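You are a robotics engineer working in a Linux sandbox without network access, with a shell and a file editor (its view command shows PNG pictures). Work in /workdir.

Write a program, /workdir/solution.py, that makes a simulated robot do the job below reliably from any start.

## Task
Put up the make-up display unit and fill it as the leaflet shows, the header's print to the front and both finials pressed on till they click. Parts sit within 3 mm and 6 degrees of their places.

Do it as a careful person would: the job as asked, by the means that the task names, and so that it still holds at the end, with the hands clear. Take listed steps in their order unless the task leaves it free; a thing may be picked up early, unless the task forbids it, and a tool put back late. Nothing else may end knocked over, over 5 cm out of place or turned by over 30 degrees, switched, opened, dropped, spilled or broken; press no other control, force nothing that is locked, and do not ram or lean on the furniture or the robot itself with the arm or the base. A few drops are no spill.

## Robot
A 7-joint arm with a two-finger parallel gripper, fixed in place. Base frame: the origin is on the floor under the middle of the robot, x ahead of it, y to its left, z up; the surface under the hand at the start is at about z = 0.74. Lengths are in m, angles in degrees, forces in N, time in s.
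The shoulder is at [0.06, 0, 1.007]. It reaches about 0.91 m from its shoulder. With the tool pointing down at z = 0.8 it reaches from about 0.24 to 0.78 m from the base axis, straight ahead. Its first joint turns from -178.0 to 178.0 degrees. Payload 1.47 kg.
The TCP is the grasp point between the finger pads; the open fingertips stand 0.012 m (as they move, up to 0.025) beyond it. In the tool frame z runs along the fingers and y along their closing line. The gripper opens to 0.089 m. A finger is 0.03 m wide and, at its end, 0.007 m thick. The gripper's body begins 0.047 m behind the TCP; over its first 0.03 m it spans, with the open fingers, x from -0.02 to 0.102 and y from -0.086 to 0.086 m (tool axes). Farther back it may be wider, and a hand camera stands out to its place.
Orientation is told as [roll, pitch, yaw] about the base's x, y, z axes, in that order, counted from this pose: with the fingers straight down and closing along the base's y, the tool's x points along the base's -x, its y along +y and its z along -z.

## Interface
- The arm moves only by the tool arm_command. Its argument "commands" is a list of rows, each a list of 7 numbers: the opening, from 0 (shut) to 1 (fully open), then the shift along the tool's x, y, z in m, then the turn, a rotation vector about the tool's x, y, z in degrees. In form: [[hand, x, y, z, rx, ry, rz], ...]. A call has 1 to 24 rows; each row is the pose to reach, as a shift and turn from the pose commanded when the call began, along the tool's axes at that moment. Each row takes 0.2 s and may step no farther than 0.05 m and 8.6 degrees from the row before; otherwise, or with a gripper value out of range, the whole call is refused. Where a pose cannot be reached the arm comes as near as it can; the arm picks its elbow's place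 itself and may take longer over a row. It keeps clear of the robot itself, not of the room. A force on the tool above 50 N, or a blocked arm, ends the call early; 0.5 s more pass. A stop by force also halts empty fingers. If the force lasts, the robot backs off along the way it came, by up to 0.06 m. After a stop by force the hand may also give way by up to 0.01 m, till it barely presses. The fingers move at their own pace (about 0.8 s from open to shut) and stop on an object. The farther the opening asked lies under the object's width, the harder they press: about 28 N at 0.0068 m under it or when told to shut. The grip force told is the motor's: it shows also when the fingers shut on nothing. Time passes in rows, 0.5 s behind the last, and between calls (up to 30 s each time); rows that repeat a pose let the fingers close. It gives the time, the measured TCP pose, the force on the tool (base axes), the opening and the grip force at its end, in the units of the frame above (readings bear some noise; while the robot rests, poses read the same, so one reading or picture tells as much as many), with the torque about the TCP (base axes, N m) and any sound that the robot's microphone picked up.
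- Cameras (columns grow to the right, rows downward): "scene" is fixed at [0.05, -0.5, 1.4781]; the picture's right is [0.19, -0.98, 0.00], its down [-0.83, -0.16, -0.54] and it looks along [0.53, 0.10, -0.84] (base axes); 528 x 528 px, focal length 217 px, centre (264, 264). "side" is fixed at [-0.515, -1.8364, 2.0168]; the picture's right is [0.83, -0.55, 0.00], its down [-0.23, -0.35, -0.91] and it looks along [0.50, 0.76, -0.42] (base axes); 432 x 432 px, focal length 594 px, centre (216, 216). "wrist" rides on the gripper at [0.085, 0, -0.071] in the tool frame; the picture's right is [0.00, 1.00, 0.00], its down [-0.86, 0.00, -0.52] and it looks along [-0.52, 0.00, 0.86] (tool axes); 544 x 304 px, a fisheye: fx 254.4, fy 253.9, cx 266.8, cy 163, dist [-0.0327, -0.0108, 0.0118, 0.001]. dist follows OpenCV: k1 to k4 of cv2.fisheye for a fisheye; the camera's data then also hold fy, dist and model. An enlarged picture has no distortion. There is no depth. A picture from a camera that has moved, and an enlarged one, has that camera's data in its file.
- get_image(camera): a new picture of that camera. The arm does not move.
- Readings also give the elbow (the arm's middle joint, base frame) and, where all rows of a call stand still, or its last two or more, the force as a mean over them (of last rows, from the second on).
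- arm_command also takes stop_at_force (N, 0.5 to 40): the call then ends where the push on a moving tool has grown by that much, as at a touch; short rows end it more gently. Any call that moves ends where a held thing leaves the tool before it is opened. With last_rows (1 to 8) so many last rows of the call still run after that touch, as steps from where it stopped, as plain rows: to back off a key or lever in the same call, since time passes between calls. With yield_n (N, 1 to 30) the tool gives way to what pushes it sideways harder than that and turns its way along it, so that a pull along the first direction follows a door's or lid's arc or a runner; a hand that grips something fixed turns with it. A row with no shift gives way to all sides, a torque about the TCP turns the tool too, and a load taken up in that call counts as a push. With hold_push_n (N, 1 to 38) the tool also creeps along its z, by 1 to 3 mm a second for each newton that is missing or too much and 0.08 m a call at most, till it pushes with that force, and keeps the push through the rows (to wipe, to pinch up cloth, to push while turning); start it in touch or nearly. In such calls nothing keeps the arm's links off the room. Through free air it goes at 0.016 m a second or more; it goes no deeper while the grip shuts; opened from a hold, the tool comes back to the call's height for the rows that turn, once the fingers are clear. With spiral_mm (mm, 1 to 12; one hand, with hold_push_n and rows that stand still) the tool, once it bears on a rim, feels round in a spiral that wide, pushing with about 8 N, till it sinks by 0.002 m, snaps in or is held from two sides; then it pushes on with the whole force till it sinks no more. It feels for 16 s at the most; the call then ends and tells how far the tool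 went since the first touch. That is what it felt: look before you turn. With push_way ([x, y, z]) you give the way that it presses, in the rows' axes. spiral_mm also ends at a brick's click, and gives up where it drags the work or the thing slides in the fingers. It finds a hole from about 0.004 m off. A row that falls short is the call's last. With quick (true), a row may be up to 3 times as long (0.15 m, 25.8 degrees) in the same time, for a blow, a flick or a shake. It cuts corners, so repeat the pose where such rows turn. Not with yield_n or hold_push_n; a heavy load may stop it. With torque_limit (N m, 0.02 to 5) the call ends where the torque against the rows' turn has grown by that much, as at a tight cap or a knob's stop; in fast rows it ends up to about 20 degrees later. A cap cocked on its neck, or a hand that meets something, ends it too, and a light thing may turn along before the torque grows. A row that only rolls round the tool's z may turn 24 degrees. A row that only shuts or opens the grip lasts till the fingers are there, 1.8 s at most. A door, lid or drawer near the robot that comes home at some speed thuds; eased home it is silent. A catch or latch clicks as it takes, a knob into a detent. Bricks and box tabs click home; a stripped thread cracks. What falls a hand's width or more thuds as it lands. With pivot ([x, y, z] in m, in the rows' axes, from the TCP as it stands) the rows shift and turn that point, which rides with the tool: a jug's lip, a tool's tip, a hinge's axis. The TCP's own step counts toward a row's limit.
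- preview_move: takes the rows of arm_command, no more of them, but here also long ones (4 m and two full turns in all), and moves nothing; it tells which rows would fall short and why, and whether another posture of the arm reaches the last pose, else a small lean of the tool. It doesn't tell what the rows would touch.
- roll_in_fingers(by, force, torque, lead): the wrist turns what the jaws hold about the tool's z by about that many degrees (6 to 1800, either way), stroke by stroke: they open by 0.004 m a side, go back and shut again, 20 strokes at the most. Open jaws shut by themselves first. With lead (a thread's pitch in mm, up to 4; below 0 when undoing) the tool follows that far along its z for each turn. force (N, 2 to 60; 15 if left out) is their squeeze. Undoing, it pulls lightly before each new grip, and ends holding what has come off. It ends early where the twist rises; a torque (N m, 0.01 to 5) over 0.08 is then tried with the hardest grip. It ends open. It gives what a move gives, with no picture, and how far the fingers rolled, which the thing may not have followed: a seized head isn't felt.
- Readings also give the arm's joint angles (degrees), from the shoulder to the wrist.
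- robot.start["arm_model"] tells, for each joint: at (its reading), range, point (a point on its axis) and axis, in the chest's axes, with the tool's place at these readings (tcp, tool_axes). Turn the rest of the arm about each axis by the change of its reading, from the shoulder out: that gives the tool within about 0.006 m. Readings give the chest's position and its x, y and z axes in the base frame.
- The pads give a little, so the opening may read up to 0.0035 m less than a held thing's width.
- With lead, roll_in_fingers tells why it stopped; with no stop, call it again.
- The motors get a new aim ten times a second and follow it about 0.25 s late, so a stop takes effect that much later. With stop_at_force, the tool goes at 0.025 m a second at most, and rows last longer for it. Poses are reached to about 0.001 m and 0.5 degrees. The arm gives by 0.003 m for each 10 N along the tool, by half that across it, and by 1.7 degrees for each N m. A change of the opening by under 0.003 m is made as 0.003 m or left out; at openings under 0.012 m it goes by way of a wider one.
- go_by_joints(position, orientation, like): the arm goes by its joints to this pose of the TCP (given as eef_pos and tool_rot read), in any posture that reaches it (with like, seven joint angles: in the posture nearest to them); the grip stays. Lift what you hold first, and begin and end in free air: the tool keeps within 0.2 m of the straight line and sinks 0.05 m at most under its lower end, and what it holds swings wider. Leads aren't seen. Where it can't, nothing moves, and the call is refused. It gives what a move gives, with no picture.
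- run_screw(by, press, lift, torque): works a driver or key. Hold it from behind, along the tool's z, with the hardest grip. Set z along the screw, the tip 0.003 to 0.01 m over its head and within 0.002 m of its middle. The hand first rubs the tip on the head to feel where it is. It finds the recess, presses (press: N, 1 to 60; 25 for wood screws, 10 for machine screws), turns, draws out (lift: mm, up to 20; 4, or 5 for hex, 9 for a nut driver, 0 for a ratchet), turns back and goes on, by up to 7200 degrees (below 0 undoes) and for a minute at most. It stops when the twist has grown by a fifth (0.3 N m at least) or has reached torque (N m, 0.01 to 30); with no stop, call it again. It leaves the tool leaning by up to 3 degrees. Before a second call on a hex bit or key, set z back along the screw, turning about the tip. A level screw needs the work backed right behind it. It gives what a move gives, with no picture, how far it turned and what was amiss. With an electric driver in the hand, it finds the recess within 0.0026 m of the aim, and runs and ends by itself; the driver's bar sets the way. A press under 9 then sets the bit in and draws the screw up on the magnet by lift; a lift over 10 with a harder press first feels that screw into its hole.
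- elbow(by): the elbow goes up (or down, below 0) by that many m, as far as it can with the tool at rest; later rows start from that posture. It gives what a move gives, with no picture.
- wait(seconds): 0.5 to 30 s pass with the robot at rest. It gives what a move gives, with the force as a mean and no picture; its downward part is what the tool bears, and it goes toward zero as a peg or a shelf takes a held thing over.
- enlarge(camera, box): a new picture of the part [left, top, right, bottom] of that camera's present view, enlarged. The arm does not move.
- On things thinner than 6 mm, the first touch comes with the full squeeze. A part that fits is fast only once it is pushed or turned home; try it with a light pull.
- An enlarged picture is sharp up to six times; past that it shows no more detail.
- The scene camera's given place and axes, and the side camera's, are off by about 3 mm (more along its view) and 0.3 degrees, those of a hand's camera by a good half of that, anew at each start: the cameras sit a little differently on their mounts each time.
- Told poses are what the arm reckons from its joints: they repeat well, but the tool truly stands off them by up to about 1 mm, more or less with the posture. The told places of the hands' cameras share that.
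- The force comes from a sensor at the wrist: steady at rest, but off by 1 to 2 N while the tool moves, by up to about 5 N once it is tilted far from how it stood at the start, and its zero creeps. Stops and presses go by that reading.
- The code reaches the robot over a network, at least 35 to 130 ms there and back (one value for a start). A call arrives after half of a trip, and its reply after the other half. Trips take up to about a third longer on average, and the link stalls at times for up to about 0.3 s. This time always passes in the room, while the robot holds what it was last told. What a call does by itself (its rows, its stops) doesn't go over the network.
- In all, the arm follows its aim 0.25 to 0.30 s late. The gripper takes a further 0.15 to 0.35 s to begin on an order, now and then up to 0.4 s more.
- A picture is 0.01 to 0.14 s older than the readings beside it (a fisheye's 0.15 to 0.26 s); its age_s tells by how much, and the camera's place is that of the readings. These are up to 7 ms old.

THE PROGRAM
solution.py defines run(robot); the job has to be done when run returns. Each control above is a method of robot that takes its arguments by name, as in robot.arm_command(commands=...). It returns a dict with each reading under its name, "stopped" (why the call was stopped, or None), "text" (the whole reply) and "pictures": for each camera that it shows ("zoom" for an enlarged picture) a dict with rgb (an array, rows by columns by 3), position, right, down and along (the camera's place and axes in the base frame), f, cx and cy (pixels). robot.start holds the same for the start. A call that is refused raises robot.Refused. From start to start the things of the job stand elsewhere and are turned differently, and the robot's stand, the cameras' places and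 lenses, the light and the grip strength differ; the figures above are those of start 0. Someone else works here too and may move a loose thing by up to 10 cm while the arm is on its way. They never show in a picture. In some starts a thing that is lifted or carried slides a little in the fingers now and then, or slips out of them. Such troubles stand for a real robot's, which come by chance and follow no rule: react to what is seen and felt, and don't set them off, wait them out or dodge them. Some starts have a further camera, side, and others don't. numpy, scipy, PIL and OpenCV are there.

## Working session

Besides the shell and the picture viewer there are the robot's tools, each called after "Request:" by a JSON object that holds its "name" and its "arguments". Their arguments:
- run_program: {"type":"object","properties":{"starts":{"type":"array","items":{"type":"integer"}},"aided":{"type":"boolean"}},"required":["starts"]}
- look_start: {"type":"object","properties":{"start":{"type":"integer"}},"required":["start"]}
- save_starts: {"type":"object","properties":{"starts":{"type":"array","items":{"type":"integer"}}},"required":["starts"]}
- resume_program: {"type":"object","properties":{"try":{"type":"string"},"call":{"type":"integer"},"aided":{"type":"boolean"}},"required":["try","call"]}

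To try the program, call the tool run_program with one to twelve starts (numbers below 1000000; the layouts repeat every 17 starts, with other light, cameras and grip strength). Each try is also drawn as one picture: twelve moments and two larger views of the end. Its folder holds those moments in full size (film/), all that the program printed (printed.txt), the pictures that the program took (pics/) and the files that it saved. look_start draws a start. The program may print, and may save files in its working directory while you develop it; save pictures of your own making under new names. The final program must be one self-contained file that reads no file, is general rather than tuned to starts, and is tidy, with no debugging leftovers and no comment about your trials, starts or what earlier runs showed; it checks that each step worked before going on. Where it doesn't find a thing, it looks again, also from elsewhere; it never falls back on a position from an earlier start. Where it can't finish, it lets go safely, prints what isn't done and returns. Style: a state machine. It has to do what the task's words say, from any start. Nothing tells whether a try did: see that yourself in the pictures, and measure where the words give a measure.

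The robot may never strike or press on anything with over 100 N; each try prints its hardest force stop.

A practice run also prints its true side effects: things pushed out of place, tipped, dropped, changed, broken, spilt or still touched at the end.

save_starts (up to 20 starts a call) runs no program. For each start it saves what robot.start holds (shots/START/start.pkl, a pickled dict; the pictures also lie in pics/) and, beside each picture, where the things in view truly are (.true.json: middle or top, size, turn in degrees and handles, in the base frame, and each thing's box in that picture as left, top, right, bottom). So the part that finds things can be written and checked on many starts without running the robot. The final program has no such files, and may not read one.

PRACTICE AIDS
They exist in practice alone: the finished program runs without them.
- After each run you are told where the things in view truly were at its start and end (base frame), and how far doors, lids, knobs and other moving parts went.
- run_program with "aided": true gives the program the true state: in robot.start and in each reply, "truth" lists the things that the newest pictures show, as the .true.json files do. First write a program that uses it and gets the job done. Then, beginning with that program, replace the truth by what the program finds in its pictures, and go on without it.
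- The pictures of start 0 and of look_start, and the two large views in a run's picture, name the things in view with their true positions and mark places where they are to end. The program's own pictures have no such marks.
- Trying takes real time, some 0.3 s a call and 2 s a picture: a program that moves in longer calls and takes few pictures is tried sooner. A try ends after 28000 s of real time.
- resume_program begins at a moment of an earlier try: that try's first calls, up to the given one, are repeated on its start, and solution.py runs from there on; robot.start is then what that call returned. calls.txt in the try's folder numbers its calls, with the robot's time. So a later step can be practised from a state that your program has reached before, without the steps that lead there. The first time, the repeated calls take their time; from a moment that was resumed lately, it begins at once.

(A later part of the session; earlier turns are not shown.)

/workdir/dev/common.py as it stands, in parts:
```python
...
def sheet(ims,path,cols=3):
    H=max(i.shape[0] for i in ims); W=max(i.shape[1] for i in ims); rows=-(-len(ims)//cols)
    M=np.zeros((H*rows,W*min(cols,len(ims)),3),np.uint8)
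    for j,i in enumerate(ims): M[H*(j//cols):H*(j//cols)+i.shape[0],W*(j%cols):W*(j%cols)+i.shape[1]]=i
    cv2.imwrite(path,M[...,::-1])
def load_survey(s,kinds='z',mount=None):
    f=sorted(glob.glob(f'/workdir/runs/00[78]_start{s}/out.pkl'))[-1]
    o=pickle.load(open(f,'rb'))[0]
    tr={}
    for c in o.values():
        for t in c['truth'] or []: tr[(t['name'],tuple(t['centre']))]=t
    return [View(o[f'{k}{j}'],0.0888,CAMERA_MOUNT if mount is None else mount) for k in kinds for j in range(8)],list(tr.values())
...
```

```bash
cd /workdir; cat dev/lib1.py dev/collect_run.py; head -c 3500 truth_all.txt
```

```text
import numpy as np, cv2, pickle, time
from scipy.spatial.transform import Rotation as Rot
R0=np.diag([-1.,1,-1]); UP=np.array([0,0,1.]); S=np.array([0.06,0,1.007])
CAMP=np.array([0.085,0,-0.071]); CAMR=np.array([[0,1.,0],[-.8555,0,-.5178],[-.5178,0,.8555]]).T
def unit(v): v=np.asarray(v,float); return v/np.maximum(np.linalg.norm(v,axis=-1,keepdims=True),1e-12)
def rpy2R(r): return Rot.from_euler('xyz',r,degrees=True).as_matrix()@R0
def R2rpy(R): return Rot.from_matrix(R@R0).as_euler('xyz',degrees=True)
def rz(a): return Rot.from_rotvec([0,0,a]).as_matrix()
def joints(p,R):
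    z=R[...,2]; F=p-0.247*z-S; a5=unit(F*[1,1,0])
    L1,L2=np.hypot(.293,.0525),np.hypot(.3425,.0775); b1,b2=np.arctan2(.0525,.293),np.arctan2(.0775,.3425)
    for _ in range(12):
        u=unit(a5-np.sum(a5*z,-1,keepdims=True)*z); W=F-0.076*u
        d=np.linalg.norm(W,axis=-1); r=np.hypot(W[...,0],W[...,1]); q1=np.arctan2(W[...,1],W[...,0])
        q2=np.arctan2(r,W[...,2])-np.arccos(np.clip((L1*L1+d*d-L2*L2)/(2*L1*d),-1,1))-b1
        q4=np.arccos(np.clip((d*d-L1*L1-L2*L2)/(2*L1*L2),-1,1))+b1+b2
        a5=np.stack([np.sin(q2+q4)*np.cos(q1),np.sin(q2+q4)*np.sin(q1),np.cos(q2+q4)],-1)
    a6=unit(np.cross(a5,z)); a4=np.stack([-np.sin(q1),np.cos(q1),0*q1],-1)
    q5=np.arctan2(np.sum(np.cross(a4,a6)*a5,-1),np.sum(a4*a6,-1)); q6=np.arccos(np.clip(np.sum(a5*z,-1),-1,1))
    q7=np.arctan2(-np.sum(u*R[...,1],-1),np.sum(u*R[...,0],-1))
    return np.degrees(np.stack([q1,q2,0*q1,q4,q5,q6,q7],-1)),d
def split(p,R):
    z=R[:,2]; ax=np.cross(-UP,z); t=unit(ax)*np.arctan2(np.linalg.norm(ax),-z[2])
    Q=Rot.from_rotvec(-t).as_matrix()@R; az=np.arctan2(p[1],p[0]-S[0])
    return t,az+(np.arctan2(-Q[0,1],Q[1,1])-az)%(2*np.pi)
def between(p0,Ra,p1,Rb,step=0.045,turn=8):
    t0,y0=split(p0,Ra); t1,y1=split(p1,Rb)
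    n=max(1,int(np.ceil(max(np.linalg.norm(p1-p0)/step,np.degrees(np.linalg.norm(t1-t0)+abs(y1-y0))/turn))))
    s=np.arange(1,n+1)[:,None]/n
    return p0+s*(p1-p0),(Rot.from_rotvec(t0+s*(t1-t0))*Rot.from_rotvec((y0+s*(y1-y0))*UP)).as_matrix()@R0
def project(c,P):
    d=np.asarray(P,float)-c['position']
    x,y,z=d@c['right'],d@c['down'],d@c['along']
    if c.get('model')=='fisheye':
        r=np.hypot(x,y)+1e-12; th=np.arctan2(r,z); k=c['dist']
        td=th*(1+k[0]*th**2+k[1]*th**4+k[2]*th**6+k[3]*th**8)
        return np.stack([c['cx']+c['f']*td*x/r,c['cy']+c['fy']*td*y/r],-1)
    return np.stack([c['cx']+c['f']*x/z,c['cy']+c['f']*y/z],-1)
def campose(C,T,head):
    """tool pose with the camera at C looking at T; head: direction of picture's up"""
    al=unit(np.array(T)-C); h=np.array([np.cos(head),np.sin(head),0]); dn=-unit(h-(h@al)*al)
    R=np.stack([np.cross(dn,al),dn,al],1)@CAMR.T
    return np.array(C)-R@CAMP,R
class Arm:
    def __init__(s,robot):
        s.r=robot; s.last=robot.start; s.hand=1.0; s.sync(); s.log=[]; s.out={}
    def sync(s):
        s.p=np.array(s.last['eef_pos']); s.R=rpy2R(s.last['tool_rot'])
    def rows(s,P,RR,**kw):
        for i in range(0,len(P),24):
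            rows=[[s.hand,*map(float,s.R.T@(p-s.p)),*map(float,Rot.from_matrix(s.R.T@R).as_rotvec(degrees=True))] for p,R in zip(P[i:i+24],RR[i:i+24])]
            s.last=s.r.arm_command(commands=rows,**kw); s.p,s.R=P[i:i+24][-1],RR[i:i+24][-1]
            e=np.array(s.last['eef_pos'])-s.p; er=Rot.from_matrix(rpy2R(s.last['tool_rot'])@s.R.T).as_rotvec(degrees=True)
            s.log.append((s.p,s.R,e,er,s.last['joint angles'],joints(s.p,s.R),s.last['text']))
            if s.last['stopped'] or np.linalg.norm(e)>0.004 or np.linalg.norm(er)>2: s.sync(); return False
        return True
    def move(s,p,R=None,hand=None,rest=1,**kw):
        if hand is not None: s.hand=hand
        P,RR=between(s.p,s.R,np.array(p,float),s.R if R is None else R)
        return s.rows(np.concatenate([P]+[P[-1:]]*rest),np.concatenate([RR]+[RR[-1:]]*rest),**kw)
    def jump(s,p,R):
        q,d=joints(np.array(p),R)
        s.last=s.r.go_by_joints(position=[float(x) for x in p],orientation=[float(x) for x in R2rpy(R)],like=[float(x) for x in q]); s.p,s.R=np.array(p,float),R
    def keep(s,name,c,r):
        c['tcp']=np.array(s.last['eef_pos']); c['R']=rpy2R(s.last['tool_rot']); c['w']=s.last['gripper_width']; c['truth']=r.get('truth'); s.out[name]=c; return c
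    def wide(s,name):
        r=s.r.get_image(camera='wrist'); return s.keep(name,r['pictures']['wrist'],r)
    def zoom(s,name,P,half):
        c=dict(s.r.start['pictures']['wrist']); c['position']=s.p+s.R@CAMP; c['right'],c['down'],c['along']=(s.R@CAMR).T
        u,v=project(c,P); u=int(np.clip(u,half,544-half)); v=int(np.clip(v,half,304-half))
        r=s.r.enlarge(camera='wrist',box=[u-half,v-half,u+half,v+half]); return s.keep(name,r['pictures']['zoom'],r)
def run(robot):
    a=Arm(robot); t0=time.time()
    n=max(1,int(np.ceil(abs(1.1-a.p[2])/0.04)))
    a.rows(*[np.array(x) for x in zip(*[(a.p+UP*(1.1-a.p[2])*(i+1)/n,a.R) for i in range(n)])])
    V=[(0.47,-0.42,0.51,-0.42),(0.53,-0.14,0.53,-0.14),(0.53,0.14,0.53,0.14),(0.47,0.42,0.51,0.40),(0.72,0.38,0.62,0.34),(0.78,0.14,0.62,0.14),(0.78,-0.14,0.62,-0.14),(0.72,-0.40,0.60,-0.38)]
    for j,(x,y,tx,ty) in enumerate(V):
        p,R=campose(np.array([x,y,1.15]),[tx,ty,0.76],0.3*np.arctan2(y,x))
        if j==0: a.jump(p,R)
        a.move(p,R,rest=3)
        a.wide(f'w{j}'); r=robot.enlarge(camera='wrist',box=[267-150,2,267+150,302]); a.keep(f'z{j}',r['pictures']['zoom'],r)
    p,R=campose(np.array([0.5,-0.1,1.15]),[0.76,-0.1,0.85],0.0)
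    a.jump(p,R); a.move(p,R,rest=3); r=robot.enlarge(camera='wrist',box=[267-140,2,267+140,282]); a.keep('leaf',r['pictures']['zoom'],r)
    st={k:v for k,v in robot.start.items() if k!='pictures'}
    pickle.dump((a.out,a.log,st),open('out.pkl','wb'))
== 0 [0.4392, -0.145, 1.0291] [-0.1, 0.0, 0.2] [-0.0001, -0.0001, 1.007] ['scene', 'wrist', 'side'] [ 0.05   -0.5     1.4781] 216.8
   tester unit base [0.548, -0.119, 0.763] [0.266, 0.19, 0.046] -90.0 0 [0.74, 0.786] 
   lipstick rail [0.617, 0.318, 0.764] [0.175, 0.035, 0.032] 66.0 5 [0.74, 0.787] 
   beige tester lipstick [0.444, 0.26, 0.785] [0.019, 0.019, 0.074] 124.0 0 [0.748, 0.822] 
   pink tester lipstick [0.585, 0.185, 0.785] [0.019, 0.019, 0.074] 177.0 0 [0.748, 0.822] 
   orange tester lipstick [0.518, 0.307, 0.785] [0.019, 0.019, 0.074] -139.0 0 [0.748, 0.822] 
   red tester lipstick [0.539, 0.21, 0.785] [0.019, 0.019, 0.074] -128.0 0 [0.748, 0.822] 
   purple tester lipstick [0.462, 0.144, 0.785] [0.019, 0.019, 0.074] 50.0 0 [0.748, 0.822] 
   brown tester lipstick [0.592, 0.112, 0.785] [0.019, 0.019, 0.074] 152.0 0 [0.748, 0.822] 
   pink shadow pot [0.425, -0.375, 0.757] [0.037, 0.037, 0.025] 96.0 18 [0.739, 0.776] 
   gold shadow pot [0.483, -0.292, 0.76] [0.037, 0.037, 0.025] 172.0 0 [0.748, 0.773] 
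   teal shadow pot [0.396, -0.493, 0.752] [0.037, 0.037, 0.025] -161.0 0 [0.74, 0.765] 
   purple shadow pot [0.487, -0.38, 0.76] [0.037, 0.037, 0.025] -89.0 0 [0.748, 0.773] 
   light foundation bottle [0.613, -0.452, 0.792] [0.029, 0.029, 0.088] 150.0 0 [0.748, 0.836] 
   dark foundation bottle [0.54, -0.398, 0.792] [0.029, 0.029, 0.088] 50.0 0 [0.748, 0.836] 
   grooved post [0.576, -0.313, 0.818] [0.022, 0.018, 0.141] -89.0 0 [0.748, 0.889] 
   grooved post [0.579, -0.513, 0.818] [0.022, 0.018, 0.141] -89.0 0 [0.748, 0.889] 
== 1 [0.3813, 0.1635, 0.99] [0.0, 0.0, 0.0] [-0.0001, 0.0001, 1.0069] ['scene', 'wrist', 'side'] [ 0.0708 -1.2486  1.4339] 584.2
   tester unit base [0.582, -0.07, 0.763] [0.266, 0.19, 0.046] -90.0 0 [0.74, 0.786] 
   lipstick rail [0.484, 0.293, 0.764] [0.175, 0.035, 0.032] -15.0 5 [0.74, 0.788] 
   beige tester lipstick [0.646, 0.115, 0.785] [0.019, 0.019, 0.074] 52.0 0 [0.748, 0.822] 
   pink tester lipstick [0.705, 0.271, 0.785] [0.019, 0.019, 0.074] 42.0 0 [0.748, 0.822] 
   orange tester lipstick [0.655, 0.163, 0.785] [0.019, 0.019, 0.074] -27.0 0 [0.748, 0.822] 
   red tester lipstick [0.692, 0.221, 0.785] [0.019, 0.019, 0.074] 93.0 0 [0.748, 0.822] 
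   purple tester lipstick [0.662, 0.351, 0.785] [0.019, 0.019, 0.074] 13.0 0 [0.748, 0.822] 
   brown tester lipstick [0.493, 0.183, 0.785] [0.019, 0.019, 0.074] -49.0 0 [0.748, 0.822] 
   pink shadow pot [0.523, -0.355, 0.76] [0.037, 0.037, 0.025] -166.0 0 [0.748, 0.773] 
   gold shadow pot [0.552, -0.26, 0.76] [0.037, 0.037, 0.025] 36.0 0 [0.748, 0.773] 
   teal shadow pot [0.458, -0.468, 0.758] [0.037, 0.037, 0.025] 176.0 21 [0.739, 0.777] 
   purple shadow pot [0.64, -0.321, 0.76] [0.037, 0.037, 0.025] -88.0 0 [0.748, 0.773] 
   light foundation bottle [0.419, -0.272, 0.754] [0.029, 0.029, 0.088] -90.0 90 [0.737, 0.771] 
   dark foundation bottle [0.438, -0.377, 0.784] [0.029, 0.029, 0.088] 92.0 0 [0.74, 0.828] 
   grooved post [0.607, -0.26, 0.818] [0.022, 0.018, 0.141] -90.0 0 [0.748, 0.889] 
   grooved post [0.607, -0.46, 0.818] [0.022, 0.018, 0.141] -90.0 0 [0.748, 0.889] 
== 2 [0.4122, 0.2117, 1.0746] [-0.1, -0.1, 0.1] [0.0001, -0.0, 1.007] ['scene', 'wrist', 'side'] [ 0.05   -0.5     1.4782] 251.4
   tester unit base [0.532, -0.12, 0.763] [0.266, 0.19, 0.046] -90.0 0 [0.74, 0.786] 
   lipstick rail [0.407, 0.247, 0.763] [0.175, 0.035, 0.032] -127.0 6 [0.74, 0.785] 
   beige tester lipstick [0.695, 0.143, 0.749] [0.019, 0.019, 0.074] -66
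```

View /workdir/start0/pics/000_scene.png

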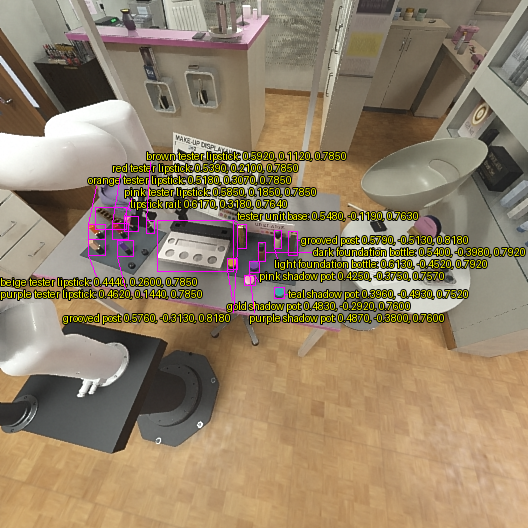

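```bash
cd /workdir; cat > dev/show.py <<'E'
exec(open('/workdir/dev/common.py').read())
s=int(sys.argv[1]); vs,tr=load_survey(s,sys.argv[2] if len(sys.argv)>2 else 'z')
sheet([v.rgb for v in vs],'/workdir/v/a.png',4)
E
python3 dev/show.py 0; cat dev/calib.py; awk '/^==/{s=$2} !/^==/{ if ($0 ~ /\] -?[0-9.]+ ([1-9][0-9]*) \[/) print s,$0}' truth_all.txt | grep -v rail | sed 's/\[0.0[0-9]*, 0.0[0-9]*, 0.0[0-9]*\]//'
```

```text
exec(open('/workdir/dev/common.py').read())
o=pickle.load(open('/workdir/runs/006_start0/out.pkl','rb'))[0]
def views_of(n,mount): return [View(c,0.0888,mount) for k,c in o.items() if k.rsplit('_',1)[0]==n]
def shapefit(build,par,frames,viewsets,reaches,free_mount=False,mount=None,pervw=True,fixed=(),others=(),upright=True):
    """joint fit of shape parameters, poses, optional mount, per-view offsets"""
    keys=[k for k in par if k not in fixed]; frames=list(frames)
    allv=[v for vs in viewsets for v in vs]
    voff=np.zeros((len(allv),3))
    for reach in reaches:
        sh=build(**par); sh2=[]
        for k in keys:
            p=dict(par); p[k]+=1e-4; sh2.append(build(**p))
        n=len(keys)+6*len(frames)+6+3*len(allv); A=np.zeros((n,n)); b=np.zeros(n); vi=0; res=[]
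        for fi,vs in enumerate(viewsets):
            t=Thing('x',sh,frames[fi])
            for v in vs:
                idx=visible_outline(v,t,others)
                if len(idx):
                    m=match_edges(v,t,idx,reach); w=match_weights(m,reach/2.5); J=np.zeros((len(idx),n))
                    e=apply(inverse(t.pose),v.eye[None])[0]; P0=sh.outline(e)[0]
                    for j,s2 in enumerate(sh2):
                        P1=s2.outline(e)[0]
                        if len(P1)==len(P0): J[:,j]=dot((P1-P0)[idx]@t.pose[:3,:3].T,m.normals)/1e-4
                    c=len(keys)+6*fi; J[:,c:c+3]=m.normals; J[:,c+3:c+6]=np.cross(m.points-t.middle,m.normals)
                    c=len(keys)+6*len(frames); Rc=v.camera[:3,:3]
                    J[:,c:c+3]=-m.normals@Rc; J[:,c+3:c+6]=-np.cross(m.points-v.eye,m.normals)@Rc
                    J[:,c+6+3*vi:c+9+3*vi]=-m.normals
                    A+=J.T@(J*w[:,None]); b+=J.T@(w*m.offsets); res.append(m.offsets[(m.strength>0.3)])
                vi+=1
        c=len(keys)+6*len(frames); d=np.zeros(n); d[:len(keys)]=1; d[len(keys):c]=np.tile([1e2]*3+([1e12,1e12,10] if upright else [10]*3),len(frames))
        d[c:c+6]=[1e4]*3+[1e4]*3 if free_mount else 1e16
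        s=10/(0.0005)**2 if pervw else 1e16; d[c+6:]=s; b[c+6:]-=s*voff.ravel()
        x=np.linalg.solve(A+np.diag(d),b)
        for j,k in enumerate(keys): par[k]+=x[j]
        for fi in range(len(frames)): frames[fi]=nudged(frames[fi],x[len(keys)+6*fi:][:6],Thing('x',sh,frames[fi]).middle)
        mount=mount@pose(x[c:c+3])@turn(np.degrees(x[c+3:c+6])); voff+=x[c+6:].reshape(-1,3)
        for v,of in zip(allv,voff): v.camera=shifted(v.tool@mount,of)
    r=np.concatenate(res); print({k:round(float(v),2) for k,v in par.items()},'mad mm %.3f'%(np.median(np.abs(r))*1000),'voff rms',np.round(voff.std(0)*1000,2))
    for f in frames: print('  ',place_of(f),turn_of(f))
    return build(**par),frames,mount,voff
def base(W=266,y0=-95,y1=45,y2=95,h=22,H=46,px1=30,px2=90,py=-63.5,pr=19.5,bx=110,by=-3,br=15.5,sx=176.6,sy=36.6,syc=-3,kx=105,ky=70,kw=23.6,kd=19.6,W2=266,y1b=45):
    s=Shape('base',6,1)
    s.box((W,y1-y0),(0,h),'white',(0,(y0+y1)/2),0.5,corner=5); s.box((W2,y2-y1b),(0,H),'black',(0,(y2+y1b)/2),0.7,corner=3)
    for x in (-px2,-px1,px1,px2): s.ring([x,py,h],pr,(-1,0),(0,1))
    for x in (-bx,bx): s.ring([x,by,h],br,(-1,0),(0,1))
    s.frame([0,syc,h],(sx,sy),(-1,0),(0,1))
    for x in (-kx,kx): s.frame([x,ky,H],(kw,kd),(-1,0),(0,1))
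    return s.done()
import inspect
def defaults(f): return {k:float(v.default) for k,v in inspect.signature(f).parameters.items()}
if __name__=='__main__':
    vs=views_of('base',CAMERA_MOUNT); par=defaults(base)
    F=pose([0.548,-0.119,0.74])@turn([0,0,-90])
    sh,(F,),mount,vo=shapefit(base,par,[F],[vs],[0.005,0.004,0.003],True,CAMERA_MOUNT,False,fixed=list(par))
    sh,(F,),mount,vo=shapefit(base,par,[F],[vs],[0.003,0.003,0.002,0.002,0.0015,0.001,0.001,0.001],True,mount,True,fixed=['y0','H'])
    print(place_of(inverse(CAMERA_MOUNT)@mount),turn_of(inverse(CAMERA_MOUNT)@mount)); print(vo*1000)
    pickle.dump(mount,open('/workdir/dev/mount0.pkl','wb'))
    sheet([overlay(v,[Thing('b',sh,F)]) for v in vs[:6]],'/workdir/v/a.png')
0    pink shadow pot [0.425, -0.375, 0.757]  96.0 18 [0.739, 0.776] 
1    teal shadow pot [0.458, -0.468, 0.758]  176.0 21 [0.739, 0.777] 
1    light foundation bottle [0.419, -0.272, 0.754]  -90.0 90 [0.737, 0.771] 
2    beige tester lipstick [0.695, 0.143, 0.749]  -66.0 90 [0.74, 0.759] 
3    red tester lipstick [0.458, 0.417, 0.749]  -99.0 90 [0.74, 0.759] 
3    teal shadow pot [0.508, -0.392, 0.758]  -90.0 21 [0.74, 0.776] 
4    purple tester lipstick [0.633, 0.278, 0.751]  -118.0 90 [0.74, 0.763] 
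4    brown tester lipstick [0.566, 0.426, 0.749]  -1.0 90 [0.74, 0.759] 
4    pink shadow pot [0.356, -0.435, 0.758]  124.0 19 [0.737, 0.778] 
5    orange tester lipstick [0.348, 0.173, 0.749]  9.0 90 [0.74, 0.759] 
5    red tester lipstick [0.672, 0.347, 0.768]  -81.0 64 [0.74, 0.796] 
6    purple tester lipstick [0.705, 0.035, 0.749]  97.0 90 [0.74, 0.759] 
6    teal shadow pot [0.478, -0.503, 0.758]  -176.0 21 [0.739, 0.776] 
6    purple shadow pot [0.47, -0.436, 0.758]  88.0 20 [0.739, 0.776] 
7    pink tester lipstick [0.435, 0.378, 0.749]  -25.0 90 [0.74, 0.759] 
7    gold shadow pot [0.457, -0.146, 0.758]  39.0 20 [0.737, 0.778] 
7    dark foundation bottle [0.412, -0.311, 0.754]  -90.0 90 [0.737, 0.771] 
8    beige tester lipstick [0.798, 0.328, 0.754]  -101.0 82 [0.74, 0.769] 
8    pink tester lipstick [0.465, 0.426, 0.749]  152.0 90 [0.74, 0.759] 
8    orange tester lipstick [0.464, 0.296, 0.749]  -95.0 90 [0.74, 0.759] 
9    orange tester lipstick [0.594, 0.507, 0.749]  -5.0 90 [0.74, 0.759] 
9    pink shadow pot [0.409, -0.347, 0.757]  -161.0 17 [0.738, 0.776] 
11    red tester lipstick [0.469, 0.41, 0.749]  74.0 90 [0.74, 0.759] 
11    purple tester lipstick [0.653, 0.208, 0.749]  -74.0 90 [0.74, 0.759] 
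11    light foundation bottle [0.314, -0.293, 0.754]  -90.0 90 [0.735, 0.774] 
12    light foundation bottle [0.315, -0.325, 0.754]  87.0 90 [0.736, 0.773] 
13    purple tester lipstick [0.317, 0.164, 0.749]  4.0 90 [0.74, 0.759] 
13    brown tester lipstick [0.635, 0.162, 0.749]  10.0 90 [0.74, 0.759] 
13    pink shadow pot [0.379, -0.404, 0.758]  87.0 22 [0.739, 0.777] 
13    gold shadow pot [0.602, -0.507, 0.758]  -153.0 21 [0.737, 0.779] 
14    beige tester lipstick [0.696, 0.057, 0.749]  21.0 90 [0.74, 0.759] 
14    pink shadow pot [0.403, -0.324, 0.757]  -22.0 16 [0.738, 0.776] 
15    pink shadow pot [0.357, -0.373, 0.758]  -170.0 20 [0.739, 0.777] 
15    dark foundation bottle [0.319, -0.311, 0.754]  -91.0 90 [0.737, 0.771] 
16    beige tester lipstick [0.362, 0.104, 0.749]  110.0 90 [0.74, 0.759] 
16    orange tester lipstick [0.564, 0.364, 0.749]  13.0 90 [0.74, 0.759] 
16    red tester lipstick [0.363, 0.188, 0.749]  88.0 90 [0.74, 0.759] 
16    purple shadow pot [0.419, -0.367, 0.757]  163.0 19 [0.738, 0.776] 
```

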